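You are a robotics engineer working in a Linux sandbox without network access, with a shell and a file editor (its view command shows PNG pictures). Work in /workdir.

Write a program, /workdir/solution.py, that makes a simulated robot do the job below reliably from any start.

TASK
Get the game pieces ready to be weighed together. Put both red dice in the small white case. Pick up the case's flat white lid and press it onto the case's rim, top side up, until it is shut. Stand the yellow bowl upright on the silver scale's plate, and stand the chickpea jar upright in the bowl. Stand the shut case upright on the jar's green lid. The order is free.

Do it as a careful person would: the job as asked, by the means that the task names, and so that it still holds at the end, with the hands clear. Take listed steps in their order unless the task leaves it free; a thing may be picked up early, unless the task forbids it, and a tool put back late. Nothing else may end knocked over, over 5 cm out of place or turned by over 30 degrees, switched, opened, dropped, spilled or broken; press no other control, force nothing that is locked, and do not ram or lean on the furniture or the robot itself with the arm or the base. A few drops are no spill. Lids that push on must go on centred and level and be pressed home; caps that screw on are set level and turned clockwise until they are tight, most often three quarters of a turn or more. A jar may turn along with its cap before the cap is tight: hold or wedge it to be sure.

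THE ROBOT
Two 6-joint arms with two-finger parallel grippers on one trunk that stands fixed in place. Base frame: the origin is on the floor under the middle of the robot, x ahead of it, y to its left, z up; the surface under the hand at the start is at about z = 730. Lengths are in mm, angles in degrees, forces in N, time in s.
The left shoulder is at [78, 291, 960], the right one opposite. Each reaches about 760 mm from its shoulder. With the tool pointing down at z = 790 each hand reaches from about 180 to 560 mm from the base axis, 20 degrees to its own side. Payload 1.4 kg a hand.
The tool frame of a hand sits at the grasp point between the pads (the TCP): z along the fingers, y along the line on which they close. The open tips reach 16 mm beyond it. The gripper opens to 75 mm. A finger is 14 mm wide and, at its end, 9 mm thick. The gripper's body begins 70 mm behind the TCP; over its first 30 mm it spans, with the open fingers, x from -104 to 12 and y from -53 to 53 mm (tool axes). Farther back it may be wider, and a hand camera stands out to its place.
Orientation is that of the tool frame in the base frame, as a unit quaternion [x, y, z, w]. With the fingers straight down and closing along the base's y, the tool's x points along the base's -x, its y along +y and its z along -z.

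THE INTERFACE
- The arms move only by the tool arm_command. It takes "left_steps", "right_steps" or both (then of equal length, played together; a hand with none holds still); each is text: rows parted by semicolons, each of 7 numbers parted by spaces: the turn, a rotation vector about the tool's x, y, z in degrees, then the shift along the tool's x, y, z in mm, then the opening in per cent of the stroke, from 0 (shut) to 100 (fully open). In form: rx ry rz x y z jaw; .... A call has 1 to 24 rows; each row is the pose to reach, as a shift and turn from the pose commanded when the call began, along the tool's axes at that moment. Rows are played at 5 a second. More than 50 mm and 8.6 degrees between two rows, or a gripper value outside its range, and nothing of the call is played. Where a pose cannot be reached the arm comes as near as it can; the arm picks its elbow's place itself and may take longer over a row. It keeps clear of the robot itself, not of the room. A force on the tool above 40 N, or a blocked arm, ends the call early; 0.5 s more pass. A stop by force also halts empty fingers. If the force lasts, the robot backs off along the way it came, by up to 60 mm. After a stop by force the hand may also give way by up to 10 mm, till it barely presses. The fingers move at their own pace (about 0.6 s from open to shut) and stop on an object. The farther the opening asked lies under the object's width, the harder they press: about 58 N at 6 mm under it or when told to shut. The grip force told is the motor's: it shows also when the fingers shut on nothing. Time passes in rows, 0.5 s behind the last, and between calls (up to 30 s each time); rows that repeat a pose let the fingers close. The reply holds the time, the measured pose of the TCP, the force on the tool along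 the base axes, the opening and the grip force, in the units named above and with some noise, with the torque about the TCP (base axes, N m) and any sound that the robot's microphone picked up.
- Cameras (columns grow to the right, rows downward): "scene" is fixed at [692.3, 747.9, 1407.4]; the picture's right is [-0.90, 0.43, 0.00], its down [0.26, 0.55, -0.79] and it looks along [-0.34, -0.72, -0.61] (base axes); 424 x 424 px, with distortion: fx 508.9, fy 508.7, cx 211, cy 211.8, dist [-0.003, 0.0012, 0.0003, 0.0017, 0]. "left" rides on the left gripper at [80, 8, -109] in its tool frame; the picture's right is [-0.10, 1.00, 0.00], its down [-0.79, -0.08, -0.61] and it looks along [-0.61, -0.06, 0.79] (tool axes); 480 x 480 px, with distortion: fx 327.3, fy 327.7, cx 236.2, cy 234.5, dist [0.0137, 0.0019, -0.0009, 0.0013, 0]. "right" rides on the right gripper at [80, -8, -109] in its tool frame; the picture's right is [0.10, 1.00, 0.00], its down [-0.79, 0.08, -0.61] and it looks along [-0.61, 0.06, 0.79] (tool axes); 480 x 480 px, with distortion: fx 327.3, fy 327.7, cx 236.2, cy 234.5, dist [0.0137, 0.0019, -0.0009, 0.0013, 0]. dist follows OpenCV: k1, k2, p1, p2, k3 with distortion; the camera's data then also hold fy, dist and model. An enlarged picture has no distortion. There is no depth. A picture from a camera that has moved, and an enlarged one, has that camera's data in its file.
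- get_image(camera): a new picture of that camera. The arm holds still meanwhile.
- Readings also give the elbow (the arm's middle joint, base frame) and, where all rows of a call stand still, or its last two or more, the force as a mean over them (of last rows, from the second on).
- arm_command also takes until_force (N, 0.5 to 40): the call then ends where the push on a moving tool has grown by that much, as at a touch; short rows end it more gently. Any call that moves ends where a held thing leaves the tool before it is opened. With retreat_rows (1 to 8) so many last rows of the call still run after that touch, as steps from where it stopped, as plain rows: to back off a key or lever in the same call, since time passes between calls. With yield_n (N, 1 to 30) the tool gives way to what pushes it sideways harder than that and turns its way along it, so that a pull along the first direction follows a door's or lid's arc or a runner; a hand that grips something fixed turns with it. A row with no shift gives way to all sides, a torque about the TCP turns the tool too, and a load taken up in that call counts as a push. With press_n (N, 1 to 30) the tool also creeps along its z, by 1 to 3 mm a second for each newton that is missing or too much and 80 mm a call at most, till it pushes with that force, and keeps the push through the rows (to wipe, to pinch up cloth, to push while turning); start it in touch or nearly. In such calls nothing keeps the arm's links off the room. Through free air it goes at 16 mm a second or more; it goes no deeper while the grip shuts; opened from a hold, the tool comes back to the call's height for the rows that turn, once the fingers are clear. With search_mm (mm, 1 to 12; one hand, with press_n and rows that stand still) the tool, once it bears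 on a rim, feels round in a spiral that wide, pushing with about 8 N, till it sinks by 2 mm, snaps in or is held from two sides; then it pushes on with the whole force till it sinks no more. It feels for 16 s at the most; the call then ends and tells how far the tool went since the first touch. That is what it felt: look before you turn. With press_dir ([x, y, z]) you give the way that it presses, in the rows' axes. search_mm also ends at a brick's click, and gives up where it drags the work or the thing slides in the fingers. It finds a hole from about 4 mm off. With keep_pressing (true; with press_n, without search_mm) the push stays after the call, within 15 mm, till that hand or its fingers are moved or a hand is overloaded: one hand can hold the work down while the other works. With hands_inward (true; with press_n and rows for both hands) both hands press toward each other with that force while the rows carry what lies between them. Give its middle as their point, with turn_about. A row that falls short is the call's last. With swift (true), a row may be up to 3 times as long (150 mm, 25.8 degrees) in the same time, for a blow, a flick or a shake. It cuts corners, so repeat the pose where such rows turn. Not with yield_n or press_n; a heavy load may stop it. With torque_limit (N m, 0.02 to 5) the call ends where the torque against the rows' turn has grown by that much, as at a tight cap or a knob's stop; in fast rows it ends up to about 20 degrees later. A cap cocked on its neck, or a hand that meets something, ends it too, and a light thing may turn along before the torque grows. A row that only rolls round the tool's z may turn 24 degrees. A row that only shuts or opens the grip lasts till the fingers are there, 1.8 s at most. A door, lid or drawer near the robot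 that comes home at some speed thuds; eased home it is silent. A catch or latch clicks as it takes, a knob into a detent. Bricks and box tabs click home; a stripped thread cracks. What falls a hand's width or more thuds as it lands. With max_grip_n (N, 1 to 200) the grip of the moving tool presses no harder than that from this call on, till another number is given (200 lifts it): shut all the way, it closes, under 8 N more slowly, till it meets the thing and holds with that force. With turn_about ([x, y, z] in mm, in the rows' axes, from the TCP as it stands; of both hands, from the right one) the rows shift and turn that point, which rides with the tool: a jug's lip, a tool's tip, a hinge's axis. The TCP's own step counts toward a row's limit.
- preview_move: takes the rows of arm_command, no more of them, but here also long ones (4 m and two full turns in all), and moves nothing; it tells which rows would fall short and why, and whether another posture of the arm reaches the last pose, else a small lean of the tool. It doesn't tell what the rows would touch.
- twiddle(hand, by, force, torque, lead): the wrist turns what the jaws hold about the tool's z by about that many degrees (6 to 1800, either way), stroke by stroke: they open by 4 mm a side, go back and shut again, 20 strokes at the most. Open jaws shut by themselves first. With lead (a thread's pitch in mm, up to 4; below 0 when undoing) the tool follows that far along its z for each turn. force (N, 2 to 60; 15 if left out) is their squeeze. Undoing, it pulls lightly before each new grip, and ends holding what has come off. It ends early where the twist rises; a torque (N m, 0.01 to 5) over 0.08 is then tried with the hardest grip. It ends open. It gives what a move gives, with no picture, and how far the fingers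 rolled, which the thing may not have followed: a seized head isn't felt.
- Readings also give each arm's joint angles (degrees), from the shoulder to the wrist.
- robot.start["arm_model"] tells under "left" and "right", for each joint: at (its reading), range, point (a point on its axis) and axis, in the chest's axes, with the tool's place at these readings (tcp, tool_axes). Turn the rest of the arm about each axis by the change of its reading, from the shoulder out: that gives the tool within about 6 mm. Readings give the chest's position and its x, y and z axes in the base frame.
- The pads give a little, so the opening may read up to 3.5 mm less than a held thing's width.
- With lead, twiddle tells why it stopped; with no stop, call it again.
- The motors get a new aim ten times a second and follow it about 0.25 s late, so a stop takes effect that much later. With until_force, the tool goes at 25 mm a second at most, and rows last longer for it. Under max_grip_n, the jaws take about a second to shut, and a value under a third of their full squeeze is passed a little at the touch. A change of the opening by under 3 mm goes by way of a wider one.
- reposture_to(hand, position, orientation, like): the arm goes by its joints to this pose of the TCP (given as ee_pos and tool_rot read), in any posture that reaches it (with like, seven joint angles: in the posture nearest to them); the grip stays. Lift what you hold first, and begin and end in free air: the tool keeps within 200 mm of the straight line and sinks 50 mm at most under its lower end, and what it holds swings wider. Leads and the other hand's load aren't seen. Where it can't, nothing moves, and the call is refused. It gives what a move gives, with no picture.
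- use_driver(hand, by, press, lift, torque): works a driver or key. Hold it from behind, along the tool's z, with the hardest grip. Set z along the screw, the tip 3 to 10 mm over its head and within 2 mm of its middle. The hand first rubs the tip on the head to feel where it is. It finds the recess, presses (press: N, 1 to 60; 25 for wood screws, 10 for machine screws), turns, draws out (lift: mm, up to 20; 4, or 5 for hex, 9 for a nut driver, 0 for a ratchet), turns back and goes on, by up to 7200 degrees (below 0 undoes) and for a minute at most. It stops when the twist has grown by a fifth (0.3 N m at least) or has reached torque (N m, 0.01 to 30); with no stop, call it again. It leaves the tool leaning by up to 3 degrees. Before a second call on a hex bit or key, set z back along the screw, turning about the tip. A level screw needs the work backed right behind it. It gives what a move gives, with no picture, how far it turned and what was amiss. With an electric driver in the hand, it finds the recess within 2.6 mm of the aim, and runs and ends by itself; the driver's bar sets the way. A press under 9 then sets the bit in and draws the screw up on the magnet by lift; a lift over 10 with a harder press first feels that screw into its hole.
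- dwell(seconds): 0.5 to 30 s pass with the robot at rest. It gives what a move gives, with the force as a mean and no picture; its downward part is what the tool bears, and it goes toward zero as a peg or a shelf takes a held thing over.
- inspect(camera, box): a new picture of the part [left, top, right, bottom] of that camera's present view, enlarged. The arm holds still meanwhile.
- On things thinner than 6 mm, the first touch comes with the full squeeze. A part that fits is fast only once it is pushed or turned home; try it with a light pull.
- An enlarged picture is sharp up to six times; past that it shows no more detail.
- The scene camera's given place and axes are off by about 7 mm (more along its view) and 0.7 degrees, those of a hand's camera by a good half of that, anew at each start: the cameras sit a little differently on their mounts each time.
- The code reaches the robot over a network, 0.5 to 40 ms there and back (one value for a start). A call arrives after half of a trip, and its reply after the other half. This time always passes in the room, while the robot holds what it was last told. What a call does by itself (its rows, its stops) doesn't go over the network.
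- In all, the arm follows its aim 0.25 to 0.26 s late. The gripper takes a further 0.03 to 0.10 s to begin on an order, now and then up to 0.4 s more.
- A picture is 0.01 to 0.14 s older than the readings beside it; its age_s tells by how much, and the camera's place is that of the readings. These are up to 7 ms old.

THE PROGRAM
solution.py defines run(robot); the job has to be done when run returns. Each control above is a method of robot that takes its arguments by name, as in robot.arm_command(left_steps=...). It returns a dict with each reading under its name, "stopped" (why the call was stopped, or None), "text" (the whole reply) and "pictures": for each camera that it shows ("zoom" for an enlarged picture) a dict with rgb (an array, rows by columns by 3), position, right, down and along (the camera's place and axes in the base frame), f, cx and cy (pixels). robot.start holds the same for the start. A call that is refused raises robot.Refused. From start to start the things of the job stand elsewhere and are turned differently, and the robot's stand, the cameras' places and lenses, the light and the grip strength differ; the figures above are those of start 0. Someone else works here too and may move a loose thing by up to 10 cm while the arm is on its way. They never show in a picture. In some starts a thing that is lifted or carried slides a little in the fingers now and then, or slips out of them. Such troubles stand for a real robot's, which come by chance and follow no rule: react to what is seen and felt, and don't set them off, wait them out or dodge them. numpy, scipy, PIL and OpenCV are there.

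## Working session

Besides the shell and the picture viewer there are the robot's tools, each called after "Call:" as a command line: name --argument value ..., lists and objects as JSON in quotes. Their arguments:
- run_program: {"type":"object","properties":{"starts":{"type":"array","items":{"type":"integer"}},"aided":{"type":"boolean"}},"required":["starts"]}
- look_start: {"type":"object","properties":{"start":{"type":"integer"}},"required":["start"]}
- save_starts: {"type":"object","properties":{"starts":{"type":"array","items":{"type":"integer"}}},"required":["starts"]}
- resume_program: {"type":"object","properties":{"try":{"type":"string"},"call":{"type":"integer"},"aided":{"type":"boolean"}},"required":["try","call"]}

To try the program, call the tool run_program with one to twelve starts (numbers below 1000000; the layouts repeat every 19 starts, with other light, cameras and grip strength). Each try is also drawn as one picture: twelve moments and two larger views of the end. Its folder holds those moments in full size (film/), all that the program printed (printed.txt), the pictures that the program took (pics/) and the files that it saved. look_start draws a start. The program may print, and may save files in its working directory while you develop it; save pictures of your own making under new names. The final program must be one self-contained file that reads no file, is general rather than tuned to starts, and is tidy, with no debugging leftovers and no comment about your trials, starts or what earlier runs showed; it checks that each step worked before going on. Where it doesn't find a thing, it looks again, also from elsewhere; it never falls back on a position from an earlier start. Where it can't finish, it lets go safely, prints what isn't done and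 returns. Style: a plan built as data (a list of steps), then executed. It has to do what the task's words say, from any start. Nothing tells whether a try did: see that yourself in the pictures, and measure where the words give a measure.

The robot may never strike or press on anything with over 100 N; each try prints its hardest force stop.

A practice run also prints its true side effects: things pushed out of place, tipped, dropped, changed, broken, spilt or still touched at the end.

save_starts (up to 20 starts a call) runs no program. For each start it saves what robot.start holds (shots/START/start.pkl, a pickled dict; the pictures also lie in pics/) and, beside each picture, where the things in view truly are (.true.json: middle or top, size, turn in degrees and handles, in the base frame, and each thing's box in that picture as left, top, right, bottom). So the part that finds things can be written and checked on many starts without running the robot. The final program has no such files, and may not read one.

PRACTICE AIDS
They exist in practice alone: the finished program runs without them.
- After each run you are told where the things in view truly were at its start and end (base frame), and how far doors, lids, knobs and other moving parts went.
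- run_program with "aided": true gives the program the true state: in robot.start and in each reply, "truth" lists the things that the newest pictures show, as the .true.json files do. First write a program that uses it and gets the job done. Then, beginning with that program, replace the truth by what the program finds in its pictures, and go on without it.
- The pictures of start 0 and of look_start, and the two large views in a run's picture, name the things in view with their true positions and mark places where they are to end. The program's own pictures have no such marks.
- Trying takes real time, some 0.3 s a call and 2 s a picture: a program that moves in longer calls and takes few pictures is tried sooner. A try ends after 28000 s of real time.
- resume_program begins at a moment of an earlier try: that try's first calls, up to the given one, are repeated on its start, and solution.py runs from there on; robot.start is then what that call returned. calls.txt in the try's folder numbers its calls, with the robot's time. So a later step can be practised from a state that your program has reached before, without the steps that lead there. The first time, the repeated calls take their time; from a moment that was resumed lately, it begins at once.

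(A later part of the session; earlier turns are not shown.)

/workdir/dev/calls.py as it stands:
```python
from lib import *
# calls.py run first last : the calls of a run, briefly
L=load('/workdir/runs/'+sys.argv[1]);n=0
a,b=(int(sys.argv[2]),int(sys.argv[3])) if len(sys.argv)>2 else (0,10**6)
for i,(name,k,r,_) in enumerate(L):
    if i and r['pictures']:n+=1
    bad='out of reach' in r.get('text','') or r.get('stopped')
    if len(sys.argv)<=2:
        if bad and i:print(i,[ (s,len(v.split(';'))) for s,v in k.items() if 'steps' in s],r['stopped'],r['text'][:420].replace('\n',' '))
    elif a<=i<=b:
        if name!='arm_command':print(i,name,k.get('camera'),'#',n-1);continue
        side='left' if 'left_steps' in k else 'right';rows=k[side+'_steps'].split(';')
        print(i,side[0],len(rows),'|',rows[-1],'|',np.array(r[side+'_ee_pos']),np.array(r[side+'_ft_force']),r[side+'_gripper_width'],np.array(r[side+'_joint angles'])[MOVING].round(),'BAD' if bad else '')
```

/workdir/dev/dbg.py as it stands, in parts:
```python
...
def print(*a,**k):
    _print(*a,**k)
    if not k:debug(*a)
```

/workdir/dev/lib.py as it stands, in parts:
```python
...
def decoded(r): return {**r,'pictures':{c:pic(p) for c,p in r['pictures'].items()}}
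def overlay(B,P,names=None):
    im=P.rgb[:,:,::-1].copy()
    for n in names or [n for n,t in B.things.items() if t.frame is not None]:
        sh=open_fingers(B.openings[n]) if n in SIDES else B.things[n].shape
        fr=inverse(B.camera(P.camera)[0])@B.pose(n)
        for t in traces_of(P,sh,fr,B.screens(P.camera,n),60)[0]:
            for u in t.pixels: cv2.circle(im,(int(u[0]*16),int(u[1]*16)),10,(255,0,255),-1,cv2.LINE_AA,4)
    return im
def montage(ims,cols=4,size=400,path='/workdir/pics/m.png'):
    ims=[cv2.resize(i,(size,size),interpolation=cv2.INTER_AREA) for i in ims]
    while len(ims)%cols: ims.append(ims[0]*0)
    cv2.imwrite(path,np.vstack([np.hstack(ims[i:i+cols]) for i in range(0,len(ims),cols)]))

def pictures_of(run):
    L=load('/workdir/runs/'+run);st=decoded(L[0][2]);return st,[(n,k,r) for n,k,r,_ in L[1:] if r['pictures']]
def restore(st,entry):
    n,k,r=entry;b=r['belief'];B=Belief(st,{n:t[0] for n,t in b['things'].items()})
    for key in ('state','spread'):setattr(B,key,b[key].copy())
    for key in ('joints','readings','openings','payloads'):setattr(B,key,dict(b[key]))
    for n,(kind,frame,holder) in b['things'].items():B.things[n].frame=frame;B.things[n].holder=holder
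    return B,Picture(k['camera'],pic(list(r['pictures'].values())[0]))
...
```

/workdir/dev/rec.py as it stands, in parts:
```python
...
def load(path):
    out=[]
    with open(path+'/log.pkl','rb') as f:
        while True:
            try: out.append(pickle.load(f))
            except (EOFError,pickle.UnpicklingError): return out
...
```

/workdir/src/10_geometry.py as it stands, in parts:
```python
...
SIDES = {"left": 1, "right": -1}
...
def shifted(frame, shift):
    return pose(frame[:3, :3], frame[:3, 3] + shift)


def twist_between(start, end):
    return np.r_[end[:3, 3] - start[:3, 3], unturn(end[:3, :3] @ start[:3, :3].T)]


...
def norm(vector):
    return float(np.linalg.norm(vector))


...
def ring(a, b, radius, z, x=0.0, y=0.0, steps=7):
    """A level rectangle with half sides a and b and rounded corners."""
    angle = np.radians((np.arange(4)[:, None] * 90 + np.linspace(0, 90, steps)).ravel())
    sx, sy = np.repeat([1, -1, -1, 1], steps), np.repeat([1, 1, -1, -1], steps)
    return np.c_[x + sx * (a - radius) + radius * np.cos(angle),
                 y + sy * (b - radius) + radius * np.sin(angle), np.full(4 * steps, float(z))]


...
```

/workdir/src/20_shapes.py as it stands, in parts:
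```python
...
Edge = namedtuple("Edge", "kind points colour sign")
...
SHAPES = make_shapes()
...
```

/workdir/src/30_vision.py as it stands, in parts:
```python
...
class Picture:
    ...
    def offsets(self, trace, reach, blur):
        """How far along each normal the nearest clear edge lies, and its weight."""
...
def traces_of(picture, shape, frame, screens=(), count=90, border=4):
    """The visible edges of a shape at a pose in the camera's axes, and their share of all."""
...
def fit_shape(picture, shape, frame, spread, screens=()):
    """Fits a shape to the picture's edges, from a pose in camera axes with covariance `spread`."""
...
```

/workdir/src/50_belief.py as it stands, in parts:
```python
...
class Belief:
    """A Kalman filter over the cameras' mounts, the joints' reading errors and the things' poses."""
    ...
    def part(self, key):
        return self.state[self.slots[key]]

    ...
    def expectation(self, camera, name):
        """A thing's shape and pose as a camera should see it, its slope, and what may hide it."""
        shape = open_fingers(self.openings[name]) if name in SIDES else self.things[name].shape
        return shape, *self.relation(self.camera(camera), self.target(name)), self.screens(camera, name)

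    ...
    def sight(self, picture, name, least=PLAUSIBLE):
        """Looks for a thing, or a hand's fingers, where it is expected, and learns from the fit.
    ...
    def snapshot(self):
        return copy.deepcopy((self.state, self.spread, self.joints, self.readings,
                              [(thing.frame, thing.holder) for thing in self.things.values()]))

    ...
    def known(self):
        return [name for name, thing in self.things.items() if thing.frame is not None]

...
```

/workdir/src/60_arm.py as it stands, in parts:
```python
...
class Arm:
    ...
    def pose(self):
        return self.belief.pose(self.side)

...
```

```bash
cd /workdir/dev; head -42 ../runs/018_start21/debug.txt | cut -c1-170; python3 calls.py 018_start36 52 68 | cut -c1-190;  head -32 ../runs/018_start36/debug.txt | cut -c1-170
```

```text
   #-1 s 
   #0 s search bowl+0.76/1.0/2
found bowl scene [ 458.4 -358.5  730. ]
   #1 s search jar+0.84/1.0/1
found jar scene [466.8 145.2 730. ]
   #2 s search scale+0.71/1.0/3 search scale-0.44/1.0/-1
found scale scene [ 564.4 -128.5  730. ]
   #3 s search case+0.92/1.0/5
found case scene [329.9 -52.3 730. ]
   #4 s search lid+0.94/0.9/3
found lid scene [432.1  34.8 730. ]
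   #5 s search die 1+0.98/1.0/6 search die 1+0.98/1.0/1 search die 1+0.98/1.0/7 search die 1-0.41/1.0/-1
found die 1 scene [283.8  58.4 730. ]
   #6 s search die 2+0.81/1.0/5 search die 2-0.25/1.0/-1 search die 2-0.44/1.0/-1 search die 2+0.80/1.0/1
found die 2 scene [ 383.6 -115.8  730. ]
   #7 l scale+0.79/0.5/5 jar+0.84/0.7/10 lid+0.61/1.0/11 case+0.60/1.0/11 die 1+0.58/1.0/2 die 2+0.67/1.0/1
   #8 r scale+0.83/0.4/9 bowl+0.80/0.8/15 lid+0.88/1.0/4 case+0.72/1.0/4 die 2+0.83/1.0/1
   #9 s scale+0.87/1.0/2 bowl+0.85/1.0/4 jar+0.87/1.0/2 lid+0.69/0.7/2 case+0.74/1.0/4
put the first die in the case
pick die 1 right [411.3  59.  751.  -39.7  -0.   30.   -0. ]
   #10 r case+0.79/0.4/8 die 1+0.91/1.0/1
   #11 r die 1+0.96/1.0/1
   #12 r die 1+0.86/1.0/3
   #13 r die 1+0.89/1.0/0
  at grasp [-0.2 -0.2  0.6  0.1 -0.1  0. ] [-1.3 -0.6 -2.7]
   TRUTH die 1 [279, 55, 738] yaw 111 tilt 0 err [-4.  -2.9  0. ]
  width 14.6
   #14 r lid+0.62/0.3/1 die 1+0.65/0.3/17
   #15 r die 1+0.83/0.6/2
   TRUTH die 1 [281, 50, 771] yaw 110 tilt 1 err [-2.9 -2.3  0.6]
   #16 r scale+0.77/0.5/3 case+0.68/0.8/4 die 1+0.71/0.5/1 die 2+1.00/1.0/1
   #17 r case+0.55/0.9/5
   #18 r die 1+0.90/0.5/1
   #19 s case-0.47/0.7/-1 (again)+0.63/0.7/4
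   #20 r scale+0.68/0.5/2 case+0.54/0.8/6 die 1+0.74/0.5/1 die 2+1.00/1.0/1
   #21 r case-0.45/0.8/-1 (again)+0.65/0.8/12
   #22 r die 1+0.85/0.5/0
   TRUTH case [324, -57, 765] yaw 17 tilt 0 err [-5.7 -3.2  0.3] | die 1 [320, -59, 822] yaw 107 tilt 4 err [-1.1 -2.4  0.2]
   lower 5 [-0.2 -0.2  1.1  0.  -0.1  0. ] [-0.5  0.4  1.6]
   TRUTH die 1 [320, -57, 811] yaw 107 tilt 4 err [-1.5 -3.1 -0.2] | case [324, -57, 765] yaw 17 tilt 0 err [-5.7 -3.2  0.3]
   #23 r scale+0.72/0.5/4 case+0.79/1.0/16 die 2+1.00/1.0/1
   #24 r case+0.86/1.0/12
52 get_image scene # 26
53 l 2 | 0.00 0.00 0.00 0.00 0.00 0.00 53.33 | [359.8  36.7 867.8] [ 1.1 -0.8 -2.1] 39.5 [ 42.  42.  73.  65.  89. -14.] 
54 l 5 | -0.14 0.81 9.83 -80.86 -14.72 69.06 53.33 | [395.  -43.8 811.5] [-9.8 10.2  0.6] 39.5 [ 47.  69.  35.  75.  89. -19.] 
55 get_image left # 27
56 inspect left # 28
57 l 4 | -0.23 0.31 2.41 0.38 -0.91 34.80 53.33 | [394.6 -43.8 780.5] [-1.1  1.6  1.5] 39.5 [ 47.  70.  41.  69.  89. -21.] 
58 get_image left # 29
59 inspect left # 30
60 l 2 | 0.03 0.36 0.45 -0.54 -0.84 4.06 53.33 | [392.5 -42.5 774. ] [-6.9  7.6  0.3] 39.5 [ 47.  70.  41.  69.  89. -21.] 
61 l 2 | -0.19 -0.34 -0.04 -1.98 0.48 -1.93 53.33 | [393.9 -45.9 776.1] [-5.7  7.  -0.2] 39.5 [ 48.  71.  40.  69.  89. -21.] 
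62 l 6 | 0.09 0.06 -0.21 1.30 0.66 26.74 53.33 | [395.1 -46.9 752.2] [ 0.2 -0.3  1.8] 39.5 [ 48.  72.  42.  65.  89. -21.] 
63 l 2 | 0.21 0.42 -0.17 2.20 -0.23 2.38 53.33 | [394.1 -44.7 748.1] [-1.4  1.6 -0.5] 39.5 [ 48.  72.  43.  64.  89. -21.] BAD
64 l 3 | 0.00 0.00 0.00 0.00 0.00 0.00 53.33 | [394.2 -44.7 748. ] [-0.8  2.1  0.2] 39.5 [ 48.  72.  43.  64.  89. -21.] 
65 l 2 | 0.00 0.00 0.00 0.00 0.00 0.00 53.33 | [394.2 -44.7 748. ] [-1.6  1.3  0.1] 39.5 [ 48.  72.  43.  64.  89. -21.] 
66 l 5 | 0.00 0.00 0.00 -0.28 -0.24 -23.00 53.33 | [390.8 -41.3 759.1] [ 1.7 -1.  -2.7] 39.5 [ 48.  72.  42.  67.  89. -21.] 
67 l 3 | -0.29 -0.90 0.01 -3.52 1.37 -9.51 53.33 | [394.2 -44.1 771.7] [-0.4  1.4 -2.7] 39.5 [ 47.  71.  41.  68.  89. -21.] 
68 l 3 | -0.09 -0.32 0.10 -1.30 -0.50 -36.26 53.33 | [395.3 -44.7 806.5] [ 3.6 -4.7 -2. ] 39.5 [ 47.  69.  36.  74.  89. -21.] 
   #-1 s 
   #0 s search bowl+0.81/1.0/14
found bowl scene [ 380.1 -243.2  730. ]
   #1 s search jar+0.80/0.9/0
found jar scene [627.2 266.5 730. ]
   #2 s search scale+0.97/1.0/11 search scale-0.43/1.0/-1
found scale scene [646.4 -51.4 730. ]
   #3 s search case+0.95/1.0/2
found case scene [367.4  32.3 730. ]
   #4 s search lid+0.96/1.0/1
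found lid scene [514.9 112.2 730. ]
   #5 s search die 1+0.92/1.0/1 search die 1-0.38/1.0/-1 search die 1-0.38/1.0/-1 search die 1+0.92/1.0/3
found die 1 scene [417.8 190.4 730. ]
   #6 s search die 2+0.82/1.0/7 search die 2+0.84/1.0/1 search die 2+0.80/1.0/7 search die 2-0.28/1.0/-1
found die 2 scene [399.8 -47.3 730. ]
   #7 l jar+0.76/0.7/1 lid+0.78/1.0/2 case+0.73/1.0/4 die 1+0.74/1.0/2 die 2-0.48/1.0/-1 (again)+0.65/1.0/2
   #8 r scale+0.55/0.8/5 bowl+0.73/0.9/19 jar+0.55/0.3/1 lid+0.64/0.3/2 case+0.61/1.0/9 die 2-0.53/1.0/-1 (again)+0.84/1.0/2
   #9 s scale+0.96/1.0/25 bowl+0.84/1.0/7 jar+0.91/0.9/0 lid+0.72/1.0/0 case+0.85/1.0/4
put the first die in the case
pick die 1 left [370.5 -17.1 751.    9.4  -0.   30.   -0. ]
   #10 l scale+0.61/0.3/2 die 1+1.00/1.0/4
   #11 l die 1+0.89/1.0/1
   #12 l die 1+0.98/1.0/2
   #13 l die 1+0.79/1.0/2
  at grasp [ 0.5  0.7  0.6  0.2 -0.3  0.1] [-3.1  0.8 -0.2]
   TRUTH die 1 [416, 195, 738] yaw 170 tilt 0 err [ 0.6 -2.2 -0. ]
  width 14.3
   #14 l die 1+1.00/0.4/1
   #15 l die 1+1.00/0.4/0
   TRUTH die 1 [415, 195, 772] yaw 171 tilt 0 err [ 1.3 -2.8 -0.2]
   #16 l scale+0.77/0.7/1 lid+0.98/0.5/5 case+0.84/0.9/2 die 1+0.91/0.4/1
   #17 l case+0.81/0.8/2
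```

```bash
cd /workdir/dev; python3 calls.py 018_start21 1 85 | cut -c1-170 | sed -n '12,30p;55,85p'; cat > t_state.py <<'E'
from lib import *
st,P=pictures_of(sys.argv[1]);side=sys.argv[2]
for j in eval(sys.argv[3]):
    B,p=restore(st,P[j]);print(j,'hand-read',twist_between(B.readings[side],B.pose(side)).round(1),'mount',B.part((side,'mount')).round(1),'off',B.part((side,'offset')).round(1),'base',B.part((side,'base')).round(1))
E
python3 t_state.py 018_start21 right "[7,9,10,14,16,20,23,25,27,29,31,38,45,60,70,90,100,120]" | cut -c1-220
```

```text
12 r 3 | 0.00 0.00 0.00 0.00 0.00 0.00 53.33 | [ 315.6 -235.6 1001.2] [-1.   0.   0.2] 39.8 [12.  8. 92. 81. 90. 12.] 
13 r 11 | 5.01 3.37 -20.72 36.04 273.86 181.65 53.33 | [279.4  38.5 825. ] [-3.1 -4.6  0.1] 39.8 [54. 50. 71. 66. 91. 33.] 
14 get_image right # 10
15 inspect right # 11
16 r 4 | 0.82 0.37 0.23 -5.16 -5.53 31.78 53.33 | [284.7  34.  794.4] [-4.1 -5.6  1.1] 39.8 [53. 52. 73. 60. 91. 33.] 
17 get_image right # 12
18 inspect right # 13
19 r 2 | 0.40 0.39 -0.56 -0.69 -2.61 3.29 53.33 | [283.9  31.5 790.4] [-2.7 -3.5  1. ] 39.8 [53. 53. 73. 60. 92. 32.] 
20 r 2 | -0.17 -0.13 0.02 -1.58 -0.71 -0.78 53.33 | [285.5  32.1 790.1] [-2.9 -4.1  1.6] 39.8 [53. 53. 73. 61. 92. 32.] 
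21 r 6 | -0.23 -0.17 0.01 -2.93 1.57 25.47 53.33 | [290.3  33.9 766.3] [0.2 1.8 1.7] 39.8 [53. 56. 73. 57. 91. 32.] 
22 r 2 | 0.09 0.15 -0.10 3.18 -0.11 1.86 53.33 | [287.2  30.3 761.8] [1.3 2.7 0.5] 39.8 [53. 56. 74. 56. 91. 32.] 
23 r 2 | -0.04 -0.25 0.09 0.08 1.45 -2.14 53.33 | [285.9  30.5 761.9] [ 0.  -0.5  0.1] 39.8 [53. 56. 74. 56. 91. 32.] 
24 r 2 | -0.14 -0.27 0.19 -0.84 0.94 -2.08 53.33 | [285.8  30.2 762. ] [-0.3 -0.7 -0.7] 39.8 [53. 56. 74. 56. 92. 32.] 
25 r 2 | -0.25 -0.19 0.18 -1.01 1.17 -2.03 53.33 | [285.3  31.1 761.9] [-0.3 -1.  -0.5] 39.8 [53. 56. 74. 56. 92. 32.] 
26 r 2 | -0.24 -0.21 -0.20 -1.13 0.37 -2.04 53.33 | [285.7  31.6 762.4] [-0.9 -0.1 -0.4] 39.8 [53. 56. 74. 56. 91. 32.] 
27 r 2 | -0.15 -0.19 -0.20 -0.73 0.17 -1.59 53.33 | [285.6  31.9 762.7] [-0.7 -2.  -1.2] 39.8 [53. 56. 74. 56. 91. 32.] 
28 r 2 | -0.15 -0.19 -0.02 -0.73 -0.06 -1.33 53.33 | [286.7  32.5 763.7] [-1.3 -0.6 -2.7] 39.8 [53. 56. 74. 57. 91. 32.] 
29 r 3 | 0.00 0.00 0.00 0.00 0.00 0.00 0.00 | [286.6  32.9 763.7] [ 0.2  1.3 -0.1] 14.6 [53. 56. 74. 56. 91. 32.] 
30 r 6 | 0.01 0.01 -0.00 2.64 -2.47 -34.61 0.00 | [286.3  31.9 797.1] [-0.1 -0.2 -1.7] 14.6 [53. 52. 72. 62. 91. 32.] 
55 get_image scene # 25
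56 get_image scene # 26
57 r 2 | 0.00 0.00 0.00 0.00 0.00 0.00 53.33 | [320.4 -72.2 884.9] [-0.1  0.1 -2. ] 39.8 [40. 35. 82. 70. 94. 23.] 
58 r 11 | -4.29 3.45 35.75 -35.55 -66.92 71.97 53.33 | [ 375.4 -132.   828.5] [0.4 0.  2.3] 39.8 [24. 38. 90. 58. 91. 42.] 
59 get_image right # 27
60 inspect right # 28
61 r 4 | -0.14 1.24 1.16 2.15 4.21 34.69 53.33 | [ 371.8 -128.7  792.8] [-2.6  0.1  1.5] 39.8 [24. 42. 92. 52. 90. 43.] 
62 get_image right # 29
63 inspect right # 30
64 r 6 | 0.04 -0.43 -0.14 -2.89 1.86 28.19 53.33 | [ 372.3 -128.4  765.4] [1.5 0.1 1.6] 39.8 [24. 45. 94. 47. 90. 43.] 
65 r 3 | 0.00 0.00 0.00 0.00 0.00 0.00 0.00 | [ 371.6 -128.2  764.5] [-0.5 -0.1  1.4] 0.3 [24. 45. 94. 47. 90. 44.] 
66 r 3 | -0.37 -0.24 -0.20 -1.63 2.20 -3.67 0.00 | [ 371.1 -128.2  764.3] [-1.3 -0.4  0.2] 0.3 [24. 45. 94. 47. 90. 44.] 
67 r 3 | 0.00 0.00 0.00 0.00 0.00 0.00 53.33 | [ 370.8 -128.   764.4] [-1.2 -0.4  0.3] 40.1 [24. 45. 94. 47. 90. 44.] 
68 r 5 | 0.00 0.02 -0.00 2.07 -1.94 -22.72 53.33 | [ 367.4 -130.2  781.1] [ 0.4  0.  -1.6] 40.1 [24. 43. 94. 51. 90. 43.] 
69 r 4 | -0.69 -0.71 -0.13 1.40 -0.57 -43.01 53.33 | [ 371.7 -128.1  823.1] [ 0.4 -0.2 -1.5] 40.1 [24. 39. 90. 57. 90. 43.] 
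70 get_image scene # 31
71 get_image right # 32
72 inspect right # 33
73 r 2 | 0.00 0.00 0.00 0.00 0.00 0.00 53.33 | [ 372.  -128.3  823.2] [-0.6  0.2 -1.5] 40.1 [24. 39. 90. 57. 90. 43.] 
74 r 3 | 0.64 0.51 1.72 2.48 -3.19 6.29 53.33 | [ 370.  -129.2  820.4] [ 4.3  1.3 -0.2] 40.1 [24. 38. 91. 57. 90. 45.] 
75 get_image right # 34
76 inspect right # 35
77 r 4 | -0.10 -0.23 -0.43 -3.23 2.39 25.99 53.33 | [ 373.6 -127.6  801.8] [0.4 0.  0.8] 40.1 [24. 40. 93. 52. 90. 45.] 
78 r 2 | 0.50 0.41 -0.51 0.65 -1.39 6.47 53.33 | [ 370.3 -129.8  793.4] [-1.8 -1.8  2.1] 40.1 [24. 41. 93. 52. 90. 44.] 
79 get_image right # 36
80 inspect right # 37
81 r 6 | -0.14 -0.18 -0.12 -3.20 3.16 28.12 53.33 | [ 374.  -128.   768.1] [0.1 0.6 1. ] 40.1 [24. 45. 93. 48. 90. 44.] 
82 r 2 | 0.01 -0.01 0.00 1.24 -1.45 2.89 53.33 | [ 372.3 -128.7  765.1] [ 0.8 -0.2  1.7] 40.1 [24. 45. 94. 47. 90. 44.] 
83 r 3 | 0.00 0.00 0.00 0.00 0.00 0.00 0.00 | [ 371.5 -129.2  763.5] [0.7 0.4 2. ] 0.3 [24. 45. 95. 46. 90. 44.] 
84 r 3 | -0.20 -0.26 0.07 -1.44 2.25 -3.07 0.00 | [ 371.7 -129.3  763.5] [-0.6  0.1  0.2] 0.3 [24. 45. 95. 46. 90. 44.] 
85 r 3 | 0.00 0.00 0.00 0.00 0.00 0.00 53.33 | [ 371.6 -129.2  763.5] [ 0.1  0.1 -0.4] 40.0 [24. 45. 95. 46. 90. 44.] 
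7 hand-read [0. 0. 0. 0. 0. 0.] mount [-0.1 -3.3 -4.   0.2 -0.  -0.1] off [ 0.  0.  0. -0.  0.  0.] base [0. 0. 0. 0. 0. 0.]
9 hand-read [ 4.1  1.  -7.4  2.5 -5.4 -1.3] mount [-0.4 -3.4 -3.2  0.1 -0.1 -0.1] off [-0.1 -0.4  0.1 -5.2 -1.2  1.2] base [ 3.2 -0.3 -5.9  0.1 -0.2 -0. ]
10 hand-read [-8.4 12.4 -9.2  4.9 -2.3 -1.4] mount [-0.4 -3.4 -3.2  0.1 -0.1 -0. ] off [-0.1 -0.4  0.1 -5.2 -1.2  1.3] base [ 3.1 -0.3 -5.9  0.1 -0.2 -0. ]
14 hand-read [-13.   18.9 -13.2   5.6  -2.5  -0.6] mount [-0.7 -3.4 -3.2  0.1 -0.  -0.1] off [-0.1 -0.1 -0.4 -6.3 -0.9  0.8] base [ 2.7  0.8 -6.9  0.2  0.3 -0. ]
16 hand-read [ -6.   14.7 -12.6   4.9  -3.8  -0.8] mount [-0.6 -3.  -3.2  0.1 -0.   0. ] off [-0.1 -0.1 -0.4 -6.2 -0.9  0.7] base [ 2.7  0.7 -6.9  0.2  0.3 -0. ]
20 hand-read [ -7.3  14.9 -10.    5.3  -3.6  -1.3] mount [-0.6 -3.  -3.2  0.1 -0.   0. ] off [-0.1 -0.  -0.3 -6.4 -1.   0.9] base [ 2.5  0.7 -6.5  0.2  0.4 -0. ]
23 hand-read [ -7.5  16.1 -11.8   5.2  -4.   -1.5] mount [-0.6 -3.  -3.2  0.1 -0.   0. ] off [-0.   0.1 -0.2 -6.9 -0.8  1.1] base [ 2.4  0.9 -6.7  0.2  0.3 -0. ]
25 hand-read [ -7.2  15.9 -14.2   4.6  -4.6  -1.7] mount [-0.6 -3.  -3.1  0.1 -0.1  0. ] off [ 0.1  0.2 -0.3 -7.  -0.5  1.4] base [ 2.4  1.  -7.1  0.2  0.1  0. ]
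27 hand-read [ -1.7   7.7 -12.4   3.1  -5.4  -1.6] mount [-0.6 -3.  -3.1  0.1 -0.1  0. ] off [ 0.   0.2 -0.3 -6.9 -0.6  1.4] base [ 2.5  0.9 -7.1  0.2  0.1  0. ]
29 hand-read [ -1.    6.  -13.8   2.6  -5.7  -1.7] mount [-0.6 -3.  -2.9  0.  -0.1  0. ] off [ 0.1  0.1 -0.5 -6.7 -0.4  1.5] base [ 2.6  0.6 -7.4  0.2  0.2  0. ]
31 hand-read [ -0.9   6.2 -12.8   2.6  -5.6  -1.6] mount [-0.6 -3.  -2.9  0.  -0.1  0. ] off [ 0.1  0.1 -0.4 -6.7 -0.4  1.5] base [ 2.6  0.7 -7.4  0.1  0.2  0. ]
38 hand-read [ -0.7   6.  -13.    2.5  -5.7  -1.8] mount [-0.6 -3.1 -2.9  0.  -0.1  0. ] off [ 0.   0.1 -0.5 -6.7 -0.3  1.6] base [ 2.6  0.6 -7.6  0.2  0.2  0. ]
45 hand-read [-3.8  8.9 -1.7  3.2 -4.9 -1.1] mount [-1.6 -2.6 -1.9  0.2 -0.   0. ] off [ 0.   0.1 -0.4 -6.8 -0.3  1.5] base [ 2.3  1.1 -6.8  0.3  0.2  0. ]
60 hand-read [  0.4 -19.9  -5.   -2.8  -5.9  -1.5] mount [-1.9 -2.5 -1.8  0.2  0.  -0. ] off [-0.1  0.  -0.2 -7.  -0.3  1.4] base [ 2.5  1.5 -6.6  0.3  0.2 -0. ]
70 hand-read [  0.1 -19.7  -4.9  -2.8  -5.9  -1.5] mount [-1.9 -2.5 -1.8  0.2  0.   0. ] off [-0.1  0.1 -0.3 -7.  -0.3  1.4] base [ 2.3  1.7 -6.5  0.3  0.2 -0. ]
90 hand-read [ -8.2   6.9 -13.8   3.8  -4.5  -1.6] mount [-2.4 -2.5 -1.   0.2  0.  -0.1] off [-0.1  0.2 -0.5 -6.7 -0.3  1.5] base [ 1.3  0.7 -7.1  0.3  0.2 -0. ]
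100 hand-read [ 0.3 -4.7  5.3  1.3 -5.7 -1.1] mount [-2.3 -2.6 -1.1  0.2 -0.  -0.1] off [-0.2  0.4 -0.7 -6.4 -0.3  1.3] base [ 2.   1.  -7.4  0.3  0.1 -0. ]
120 hand-read [-0.3  0.9  5.8  2.3 -6.1 -0.7] mount [-2.7 -2.1  0.2  0.3 -0.1 -0.1] off [-0.3  0.8 -0.8 -6.3 -0.7  1.1] base [-0.6  0.8 -7.5  0.1  0.1 -0. ]
```

```bash
cd /workdir/dev; cat > t_o3.py <<'E'
from lib import *
# t_o3.py run '[idx]': whole pictures with the logged belief (before the fit), fingers too; free fits
st,P=pictures_of(sys.argv[1]);ims=[]
for j in eval(sys.argv[2]):
    B,p=restore(st,P[j]);a=overlay(B,p,B.known()+([p.camera] if p.camera in SIDES else []));a=cv2.resize(a,(640,640));cv2.putText(a,f'{j}',(5,25),0,.8,(0,0,255),2);ims+=[a]
    for n in B.known():
        sh,fr,sl,sc=B.expectation(p.camera,n)
        if traces_of(p,sh,fr,sc,30)[1]<.3:continue
        f=fit_shape(p,sh,fr,np.diag([2,2,6,1.5,1.5,1.5])**2,sc)
        if f:print(j,n,round(f.quality,2),'dist',round(norm(fr[:3,3])),'more',round(norm(f.frame[:3,3])-norm(fr[:3,3]),1))
montage(ims,2,640)
E
python3 t_o3.py 018_start21 "[8,27,29,30]"
```

```text
8 bowl 0.06 dist 460 more -2.5
8 scale 0.1 dist 516 more 8.0
8 case 0.11 dist 437 more -1.9
8 lid 0.06 dist 511 more -8.9
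8 die 2 0.0 dist 428 more 0.0
27 scale 0.81 dist 329 more 4.3
27 case 1.0 dist 204 more -4.9
27 lid 0.98 dist 271 more -0.7
27 die 2 1.0 dist 212 more 0.6
29 case 0.89 dist 169 more -0.3
29 die 2 0.94 dist 180 more 3.2
30 die 2 0.89 dist 180 more 6.3
```

View /workdir/pics/m.png

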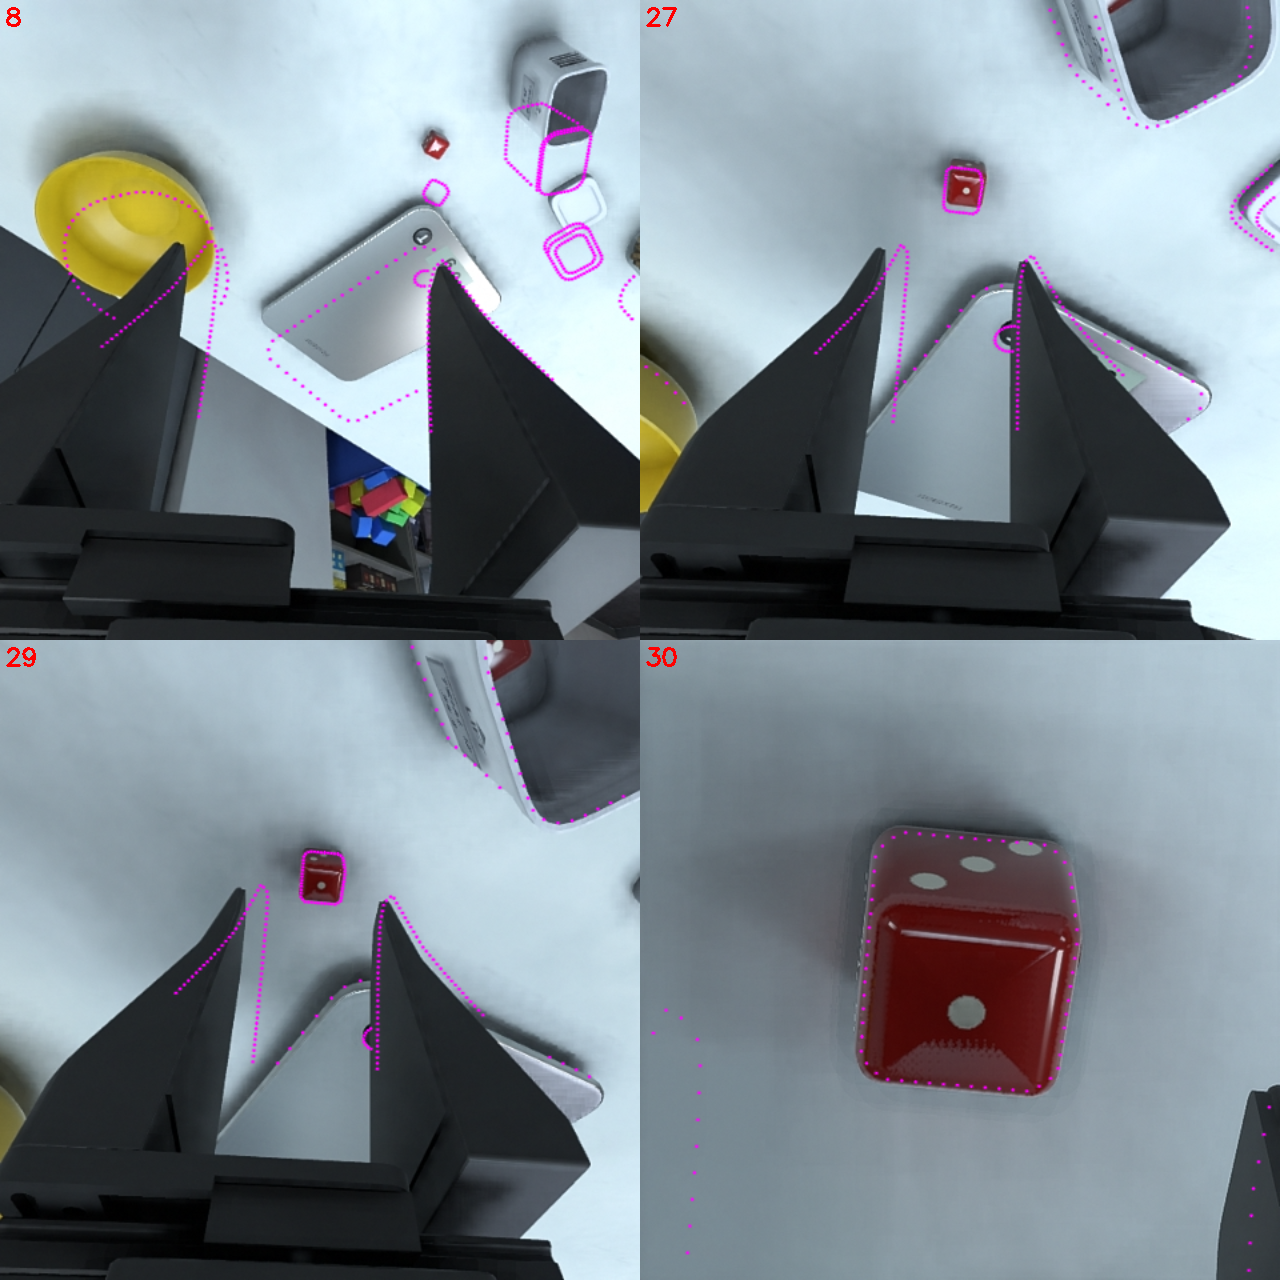

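```bash
cd /workdir/dev; cat > t_mount.py <<'E'
from lib import *
S={}
for s in range(19):S[s]=pickle.load(open(f'/workdir/shots/{s}/start.pkl','rb'))
for d in glob.glob('/workdir/runs/018_*'):
    with open(d+'/log.pkl','rb') as f:S[int(d.split('start')[1])]=decoded(pickle.load(f)[2])
M=[]
for s in sorted(S):
  st=S[s];row=[]
  for side in SIDES:
    B=Belief(st,{});p=Picture(side,st['pictures'][side]);saved=B.snapshot();q0=B.sight(p,side);m0=B.part((side,'mount')).copy();res=[]
    along=B.mounts[side][:3,2]
    for d in (-12,-6,0,6,12):
        B.restore(saved);B.state[B.slots[side,'mount']][:3]=along*d
        q=B.sight(p,side);res.append((q or 0,d,B.part((side,'mount')).copy()))
    q,d,m=max(res,key=lambda r:r[0]);c=B.mounts[side][:3,:3].T@m[:3];M.append(c)
    row.append(f"{side[0]} {q0 or 0:.2f} best {q:.2f} cam {c.round(1)} diff {norm((m-m0)[:3]):.1f}")
  print(s,' | '.join(row))
print(np.mean(M,0),np.std(M,0))
E
python3 t_mount.py
```

```text
0 l 0.99 best 0.99 cam [ 3.3  2.3 -2.7] diff 0.7 | r 0.99 best 1.00 cam [-0.8 -1.2  1.4] diff 1.3
1 l 0.98 best 0.98 cam [-0.7  1.6  1.8] diff 0.0 | r 0.98 best 0.98 cam [-1.8 -1.5  3.2] diff 0.7
2 l 0.99 best 0.99 cam [ 0.9  2.2 -2.2] diff 0.7 | r 0.85 best 0.86 cam [ 3.7 -2.9 -3.2] diff 0.7
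3 l 0.98 best 0.98 cam [-2.5 -4.  11.2] diff 1.3 | r 0.99 best 0.99 cam [-2.4  2.4 -3. ] diff 0.7
4 l 0.99 best 0.99 cam [1.5 1.9 5.8] diff 0.0 | r 0.97 best 0.97 cam [ 4.4  0.2 -1.9] diff 0.0
5 l 0.98 best 0.98 cam [0.4 3.3 3. ] diff 0.7 | r 0.99 best 0.99 cam [-1.2  1.5 -3.4] diff 0.0
6 l 0.84 best 0.84 cam [-1.7  3.5 -1.4] diff 0.7 | r 1.00 best 1.00 cam [0.2 1.6 4.8] diff 1.6
7 l 0.98 best 0.99 cam [3.1 1.6 3.8] diff 1.3 | r 0.99 best 0.99 cam [-0.8 -0.7 -2.5] diff 0.0
8 l 0.94 best 0.95 cam [-1.5 -1.9 -6.3] diff 0.6 | r 0.98 best 0.99 cam [-0.1  0.7  0.6] diff 0.8
9 l 0.98 best 0.98 cam [ 3.2  0.7 -3.2] diff 0.0 | r 0.92 best 0.96 cam [-1.2 -3.5 -4.7] diff 1.5
10 l 0.97 best 0.97 cam [-0.8  0.2  2.3] diff 1.3 | r 0.99 best 0.99 cam [-0.1  1.1  0.7] diff 0.0
11 l 0.98 best 0.99 cam [1.5 1.3 2.6] diff 0.7 | r 0.98 best 0.99 cam [-0.2 -1.3 -6.4] diff 1.2
12 l 0.98 best 0.99 cam [ 0.2  3.  -5.3] diff 0.7 | r 0.97 best 0.97 cam [0.4 0.  5.3] diff 0.7
13 l 0.99 best 0.99 cam [ 2.2  0.1 -3. ] diff 0.0 | r 0.97 best 0.98 cam [-1.1  1.4 10.1] diff 1.4
14 l 0.86 best 0.87 cam [-1.7 -0.2 -0.4] diff 1.3 | r 0.98 best 0.98 cam [-2.9  0.1  8.1] diff 0.7
15 l 0.99 best 0.99 cam [ 3.3  0.1 -0.8] diff 0.0 | r 0.98 best 0.99 cam [-2.6 -1.8  5.2] diff 1.3
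16 l 0.99 best 0.99 cam [-3.4  3.3  2.3] diff 0.0 | r 0.97 best 0.97 cam [2.5 3.1 7.8] diff 0.0
17 l 0.97 best 0.97 cam [-1.2 -2.3  7.8] diff 1.3 | r 0.98 best 0.99 cam [-5.3 -0.2 -0.9] diff 1.6
18 l 0.88 best 0.89 cam [ 5.4 -0.2 -1.4] diff 1.3 | r 0.99 best 0.99 cam [-0.5  0.8  3.5] diff 0.7
20 l 0.98 best 0.98 cam [ 1.3  4.  -2.4] diff 0.7 | r 0.98 best 0.98 cam [-3.  -0.5  7.6] diff 1.4
21 l 0.93 best 0.94 cam [ 3.4 -3.2  5.7] diff 1.4 | r 0.58 best 0.97 cam [ 1.4  0.  15. ] diff 19.0
22 l 0.99 best 0.99 cam [ 2.4  3.4 -1.1] diff 0.7 | r 0.78 best 0.78 cam [-0.2 -0.2  5.9] diff 0.0
24 l 0.99 best 0.99 cam [3.3 0.8 2.6] diff 0.0 | r 0.97 best 0.98 cam [-0.7  0.9  4.7] diff 0.7
27 l 0.98 best 0.99 cam [ 0.8 -0.1 -0.5] diff 1.3 | r 0.97 best 0.98 cam [ 0.7 -1.2  0.2] diff 0.7
30 l 0.99 best 0.99 cam [-0.5  4.5  5.8] diff 0.0 | r 0.97 best 0.98 cam [0.6 1.7 4.4] diff 1.3
31 l 0.99 best 0.99 cam [  3.3   2.4 -11.7] diff 1.4 | r 0.99 best 0.99 cam [ 1.3  0.2 -3.2] diff 0.0
32 l 0.88 best 0.88 cam [ 0.4 -1.7  2.1] diff 0.7 | r 0.97 best 0.98 cam [-1.8  0.9 -7.6] diff 0.7
33 l 0.91 best 0.91 cam [-0.8  2.6 -1.7] diff 0.0 | r 0.99 best 0.99 cam [ 0.7  1.9 -0.7] diff 0.0
34 l 0.98 best 0.98 cam [ 2.3 -0.4  2.4] diff 0.8 | r 1.00 best 1.00 cam [3.1 1.6 1. ] diff 1.5
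35 l 0.98 best 0.98 cam [-0.5  4.   5.9] diff 0.0 | r 0.93 best 0.99 cam [-3.5 -0.   0.9] diff 0.8
36 l 0.99 best 0.99 cam [-0.5 -0.1  4.4] diff 1.3 | r 0.98 best 0.99 cam [4.4 3.7 4.1] diff 1.3
[0.32 0.68 1.32] [2.23 1.94 4.79]
```

```bash
cd /workdir/dev; cat > mk_set.py <<'E'
from lib import *
# collect (run, idx) pictures with their logged beliefs into one pickle per run for quick reuse
import os
for d in sorted(glob.glob('/workdir/runs/01[58]_start*')):
    run=os.path.basename(d);st,P=pictures_of(run)
    pickle.dump((st,P),open(f'/tmp/set_{run}.pkl','wb'))
E
python3 mk_set.py; cat > t_edge.py <<'E'
from lib import *
import collections,time
R=collections.defaultdict(list);ims=[];t0=time.time()
collar=np.vstack([ring(24,17,9.5,64.5),ring(24,17,9.5,70.7)])
S=SHAPES['case'];X=S._replace(edges=S.edges+[Edge('solid',collar,'grey',0)])
for f in sorted(glob.glob('/tmp/set_*.pkl')):
    st,P=pickle.load(open(f,'rb'))
    for j,e in enumerate(P):
        b=e[2]['belief']
        if b['things']['case'][0]!='case' or b['things']['case'][1] is None or j<10 or j%2:continue
        B,p=restore(st,e);sh,fr,sl,sc=B.expectation(p.camera,'case')
        if traces_of(p,sh,fr,sc,30)[1]<.75:continue
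        fits=[fit_shape(p,sh,shifted(fr,np.array(d,float)),np.diag([1.5,1.5,3,1,1,1])**2,sc) for d in ((0,0,0),(0,3,0),(0,-3,0))]
        fit=max(filter(None,fits),key=lambda f:f.quality,default=None)
        if not fit or fit.quality<.55:continue
        zoom=p.focus[0]/fit.frame[2,3];key=(p.camera=='scene',e[0][0])
        for t in traces_of(p,X,fit.frame,sc)[0]:
            k=[i for i,x in enumerate(X.edges) if x is t.edge][0];o,w=p.offsets(t,max(2,.8*zoom),.8);c=.03*w/(1-w);good=(w>0)&(abs(o)<.55*max(2,.8*zoom))
            R[key+(k,)].append((good.mean(),np.median(c*good),np.median(o[good])/zoom if good.any() else 0,zoom,len(o)))
for k in sorted(R):
    a=np.array(R[k]);print(k,len(a),'good',np.percentile(a[:,0],[10,50]),'contrast',np.percentile(a[:,1],[2,10,50,90]).round(3).tolist(),'off',np.median(a[:,2]).round(2),'zoom',np.median(a[:,3]).round(1),'n',np.median(a[:,4]))
print(time.time()-t0)
E
python3 t_edge.py
```

```text
(False, 'g', 0) 93 good [0.81 0.96] contrast [0.228, 0.265, 0.36, 0.475] off -0.04 zoom 1.4 n 70.0
(False, 'g', 1) 81 good [0.   0.62] contrast [0.0, 0.0, 0.035, 0.197] off 0.32 zoom 1.4 n 24.0
(False, 'g', 2) 93 good [0.62 0.76] contrast [0.055, 0.069, 0.103, 0.144] off 0.05 zoom 1.4 n 40.0
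(False, 'g', 3) 93 good [0.19 0.44] contrast [0.0, 0.0, 0.0, 0.085] off -0.01 zoom 1.4 n 48.0
(False, 'i', 0) 75 good [0.89 0.97] contrast [0.037, 0.199, 0.27, 0.333] off -0.01 zoom 3.8 n 82.0
(False, 'i', 1) 62 good [0.   0.78] contrast [0.0, 0.0, 0.046, 0.2] off 0.04 zoom 3.8 n 25.0
(False, 'i', 2) 75 good [0.74 0.85] contrast [0.052, 0.074, 0.116, 0.189] off 0.03 zoom 3.8 n 40.0
(False, 'i', 3) 75 good [0.49 0.77] contrast [0.0, 0.009, 0.072, 0.16] off -0.04 zoom 3.8 n 54.0
(True, 'g', 0) 46 good [0.88 1.  ] contrast [0.228, 0.312, 0.408, 0.493] off -0.02 zoom 0.5 n 20.5
(True, 'g', 1) 45 good [0. 0.] contrast [0.0, 0.0, 0.0, 0.0] off 0.0 zoom 0.5 n 10.0
(True, 'g', 2) 46 good [0.66 0.83] contrast [0.0, 0.059, 0.102, 0.13] off 0.18 zoom 0.5 n 27.0
(True, 'g', 3) 46 good [0.57 0.73] contrast [0.0, 0.123, 0.282, 0.395] off -0.98 zoom 0.5 n 14.0
(True, 'i', 0) 12 good [0.83 0.94] contrast [0.233, 0.322, 0.411, 0.513] off -0.0 zoom 2.8 n 65.0
(True, 'i', 1) 12 good [0.  0.7] contrast [0.0, 0.0, 0.073, 0.156] off 0.08 zoom 2.8 n 42.5
(True, 'i', 2) 12 good [0.62 0.72] contrast [0.045, 0.061, 0.072, 0.145] off 0.01 zoom 2.8 n 61.0
(True, 'i', 3) 12 good [0.39 0.67] contrast [0.0, 0.003, 0.073, 0.119] off 0.09 zoom 2.8 n 28.0
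100.10102820396423
```

```bash
cd /workdir/dev; cat > t_edge2.py <<'E'
from lib import *
import collections,time
R=collections.defaultdict(list);t0=time.time();name,kind=sys.argv[1:3];N=collections.Counter()
for f in sorted(glob.glob('/tmp/set_*.pkl')):
    st,P=pickle.load(open(f,'rb'))
    for j,e in enumerate(P):
        b=e[2]['belief'];th=b['things'][name]
        key=(bool(th[2]),e[1]['camera']=='scene',e[0][0])
        if th[0]!=kind or th[1] is None or j<10 or N[f,key]>=3:continue
        B,p=restore(st,e);sh,fr,sl,sc=B.expectation(p.camera,name)
        if traces_of(p,sh,fr,sc,30)[1]<.6:continue
        N[f,key]+=1
        fits=[fit_shape(p,sh,shifted(fr,np.array(d,float)),np.diag([1.5,1.5,3,1,2,1])**2,sc) for d in ((0,0,0),(0,3,0),(0,-3,0))]
        fit=max(filter(None,fits),key=lambda f:f.quality,default=None)
        if not fit or fit.quality<.45:continue
        zoom=p.focus[0]/fit.frame[2,3]
        for t in traces_of(p,sh,fit.frame,sc)[0]:
            k=[i for i,x in enumerate(sh.edges) if x is t.edge][0];o,w=p.offsets(t,max(2,.8*zoom),.8);c=.03*w/(1-w);good=(w>0)&(abs(o)<.55*max(2,.8*zoom))
            R[key+(k,)].append((good.mean(),np.median(c*good),np.median(o[good])/zoom if good.any() else 0,zoom,len(o),fit.quality))
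print(name,kind)
for k in sorted(R):
    a=np.array(R[k]);print('held'*k[0],'scene'*k[1],*k[2:],len(a),'good',np.percentile(a[:,0],[10,50]),'contrast',np.percentile(a[:,1],[10,50,90]).round(3).tolist(),'off',np.median(a[:,2]).round(2),'zoom',np.median(a[:,3]).round(1),'n',np.median(a[:,4]),'q',np.median(a[:,5]).round(2))
E
python3 t_edge2.py lid lid > /tmp/a.txt & python3 t_edge2.py case 'shut case' > /tmp/b.txt; wait; cat /tmp/a.txt /tmp/b.txt
```

```text
lid lid
  g 0 63 good [0.6  0.86] contrast [0.039, 0.123, 0.179] off -0.05 zoom 1.5 n 85.0 q 0.85
  g 1 60 good [0.96 1.  ] contrast [0.242, 0.398, 0.539] off 0.08 zoom 1.5 n 25.5 q 0.85
  g 2 63 good [0.49 0.85] contrast [0.0, 0.07, 0.14] off 0.02 zoom 1.5 n 65.0 q 0.85
  i 0 51 good [0.66 0.84] contrast [0.056, 0.092, 0.134] off 0.03 zoom 5.3 n 90.0 q 0.75
  i 1 51 good [0.75 0.97] contrast [0.06, 0.095, 0.143] off 0.06 zoom 5.3 n 29.0 q 0.75
  i 2 51 good [0.36 0.68] contrast [0.0, 0.033, 0.061] off -0.09 zoom 5.3 n 90.0 q 0.75
 scene g 0 70 good [0.79 0.92] contrast [0.066, 0.111, 0.161] off 0.26 zoom 0.5 n 30.5 q 0.71
 scene g 1 69 good [1. 1.] contrast [0.353, 0.416, 0.525] off -0.26 zoom 0.5 n 10.0 q 0.72
 scene g 2 70 good [0.   0.33] contrast [0.0, 0.0, 0.013] off -0.12 zoom 0.5 n 22.0 q 0.71
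 scene i 0 5 good [0.71 0.91] contrast [0.076, 0.189, 0.204] off -0.02 zoom 2.6 n 90.0 q 0.91
 scene i 1 5 good [0.95 1.  ] contrast [0.248, 0.274, 0.341] off 0.06 zoom 2.6 n 32.0 q 0.91
 scene i 2 5 good [0.61 0.87] contrast [0.019, 0.119, 0.15] off 0.06 zoom 2.6 n 90.0 q 0.91
held  g 0 71 good [0.82 0.92] contrast [0.137, 0.269, 0.384] off -0.01 zoom 2.1 n 76.0 q 0.74
held  g 1 71 good [0.   0.64] contrast [0.0, 0.036, 0.194] off 0.01 zoom 2.1 n 31.0 q 0.74
held  g 2 71 good [0.72 0.82] contrast [0.044, 0.069, 0.111] off 0.03 zoom 2.1 n 90.0 q 0.74
held  i 0 69 good [0.84 0.94] contrast [0.104, 0.215, 0.371] off -0.01 zoom 5.3 n 72.0 q 0.69
held  i 1 69 good [0.   0.68] contrast [0.0, 0.03, 0.119] off 0.12 zoom 5.3 n 29.0 q 0.69
held  i 2 69 good [0.42 0.58] contrast [0.0, 0.022, 0.051] off -0.02 zoom 5.3 n 90.0 q 0.69
held scene g 0 2 good [0.78 0.83] contrast [0.104, 0.174, 0.244] off -0.27 zoom 0.5 n 18.5 q 0.54
held scene g 1 2 good [0.11 0.15] contrast [0.0, 0.0, 0.0] off -0.69 zoom 0.5 n 10.0 q 0.54
held scene g 2 2 good [0.73 0.74] contrast [0.072, 0.077, 0.082] off 0.12 zoom 0.5 n 15.5 q 0.54
held scene i 0 7 good [0.64 0.75] contrast [0.136, 0.288, 0.361] off -0.06 zoom 3.1 n 50.0 q 0.75
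held scene i 1 7 good [0.49 0.93] contrast [0.032, 0.06, 0.142] off 0.09 zoom 3.1 n 29.0 q 0.75
held scene i 2 7 good [0.66 0.75] contrast [0.042, 0.063, 0.081] off -0.01 zoom 3.1 n 60.0 q 0.75
case shut case
  g 0 67 good [0.59 0.81] contrast [0.034, 0.133, 0.539] off 0.0 zoom 1.5 n 66.0 q 0.76
  g 1 51 good [0.71 1.  ] contrast [0.064, 0.209, 0.382] off 0.02 zoom 1.5 n 29.0 q 0.73
  g 2 57 good [0.24 0.76] contrast [0.0, 0.091, 0.151] off 0.05 zoom 1.4 n 67.0 q 0.76
  g 3 67 good [0.6  0.73] contrast [0.077, 0.105, 0.219] off -0.03 zoom 1.5 n 54.0 q 0.76
 scene g 0 67 good [0.68 0.89] contrast [0.035, 0.08, 0.164] off 0.17 zoom 0.5 n 19.0 q 0.64
 scene g 1 64 good [0.51 1.  ] contrast [0.022, 0.211, 0.319] off 0.13 zoom 0.5 n 11.5 q 0.66
 scene g 2 67 good [0.05 0.27] contrast [0.0, 0.0, 0.035] off -0.25 zoom 0.5 n 20.0 q 0.64
 scene g 3 67 good [0.7  0.85] contrast [0.075, 0.135, 0.275] off 0.14 zoom 0.5 n 24.0 q 0.64
 scene i 0 30 good [0.78 0.88] contrast [0.07, 0.117, 0.761] off -0.01 zoom 2.2 n 59.0 q 0.87
 scene i 1 30 good [0.97 1.  ] contrast [0.081, 0.24, 0.321] off 0.04 zoom 2.2 n 41.0 q 0.87
 scene i 2 30 good [0.77 0.95] contrast [0.039, 0.081, 0.121] off 0.02 zoom 2.2 n 90.0 q 0.87
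 scene i 3 30 good [0.64 0.71] contrast [0.083, 0.21, 0.352] off 0.04 zoom 2.2 n 55.0 q 0.87
held  g 0 66 good [0.67 0.84] contrast [0.106, 0.312, 0.486] off -0.0 zoom 2.2 n 50.5 q 0.77
held  g 1 21 good [0.03 0.31] contrast [0.0, 0.0, 0.231] off -0.04 zoom 1.9 n 35.0 q 0.58
held  g 2 21 good [0.23 0.61] contrast [0.0, 0.037, 0.081] off 0.0 zoom 1.9 n 78.0 q 0.58
held  g 3 66 good [0.69 0.81] contrast [0.12, 0.25, 0.33] off -0.01 zoom 2.2 n 68.0 q 0.77
held  i 0 7 good [0.7  0.77] contrast [0.13, 0.199, 0.634] off 0.01 zoom 3.6 n 53.0 q 0.57
held  i 1 6 good [0.01 0.45] contrast [0.0, 0.011, 0.22] off -0.0 zoom 3.6 n 36.0 q 0.57
held  i 2 6 good [0.32 0.56] contrast [0.0, 0.015, 0.041] off 0.01 zoom 3.6 n 90.0 q 0.57
held  i 3 7 good [0.69 0.76] contrast [0.107, 0.174, 0.292] off -0.05 zoom 3.6 n 61.0 q 0.57
held scene g 0 1 good [0.92 0.92] contrast [0.602, 0.602, 0.602] off -0.18 zoom 0.6 n 26.0 q 0.7
held scene g 1 1 good [1. 1.] contrast [0.163, 0.163, 0.163] off 0.77 zoom 0.6 n 16.0 q 0.7
held scene g 2 1 good [0.43 0.43] contrast [0.0, 0.0, 0.0] off 0.59 zoom 0.6 n 30.0 q 0.7
held scene g 3 1 good [0.82 0.82] contrast [0.372, 0.372, 0.372] off -0.08 zoom 0.6 n 34.0 q 0.7
held scene i 0 13 good [0.86 0.93] contrast [0.163, 0.442, 0.627] off 0.05 zoom 2.0 n 44.0 q 0.79
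held scene i 1 13 good [0.91 0.97] contrast [0.187, 0.253, 0.342] off 0.07 zoom 2.0 n 34.0 q 0.79
held scene i 2 13 good [0.55 0.81] contrast [0.016, 0.078, 0.119] off -0.05 zoom 2.0 n 80.0 q 0.79
held scene i 3 13 good [0.54 0.78] contrast [0.042, 0.3, 0.597] off 0.01 zoom 2.0 n 51.0 q 0.79
```

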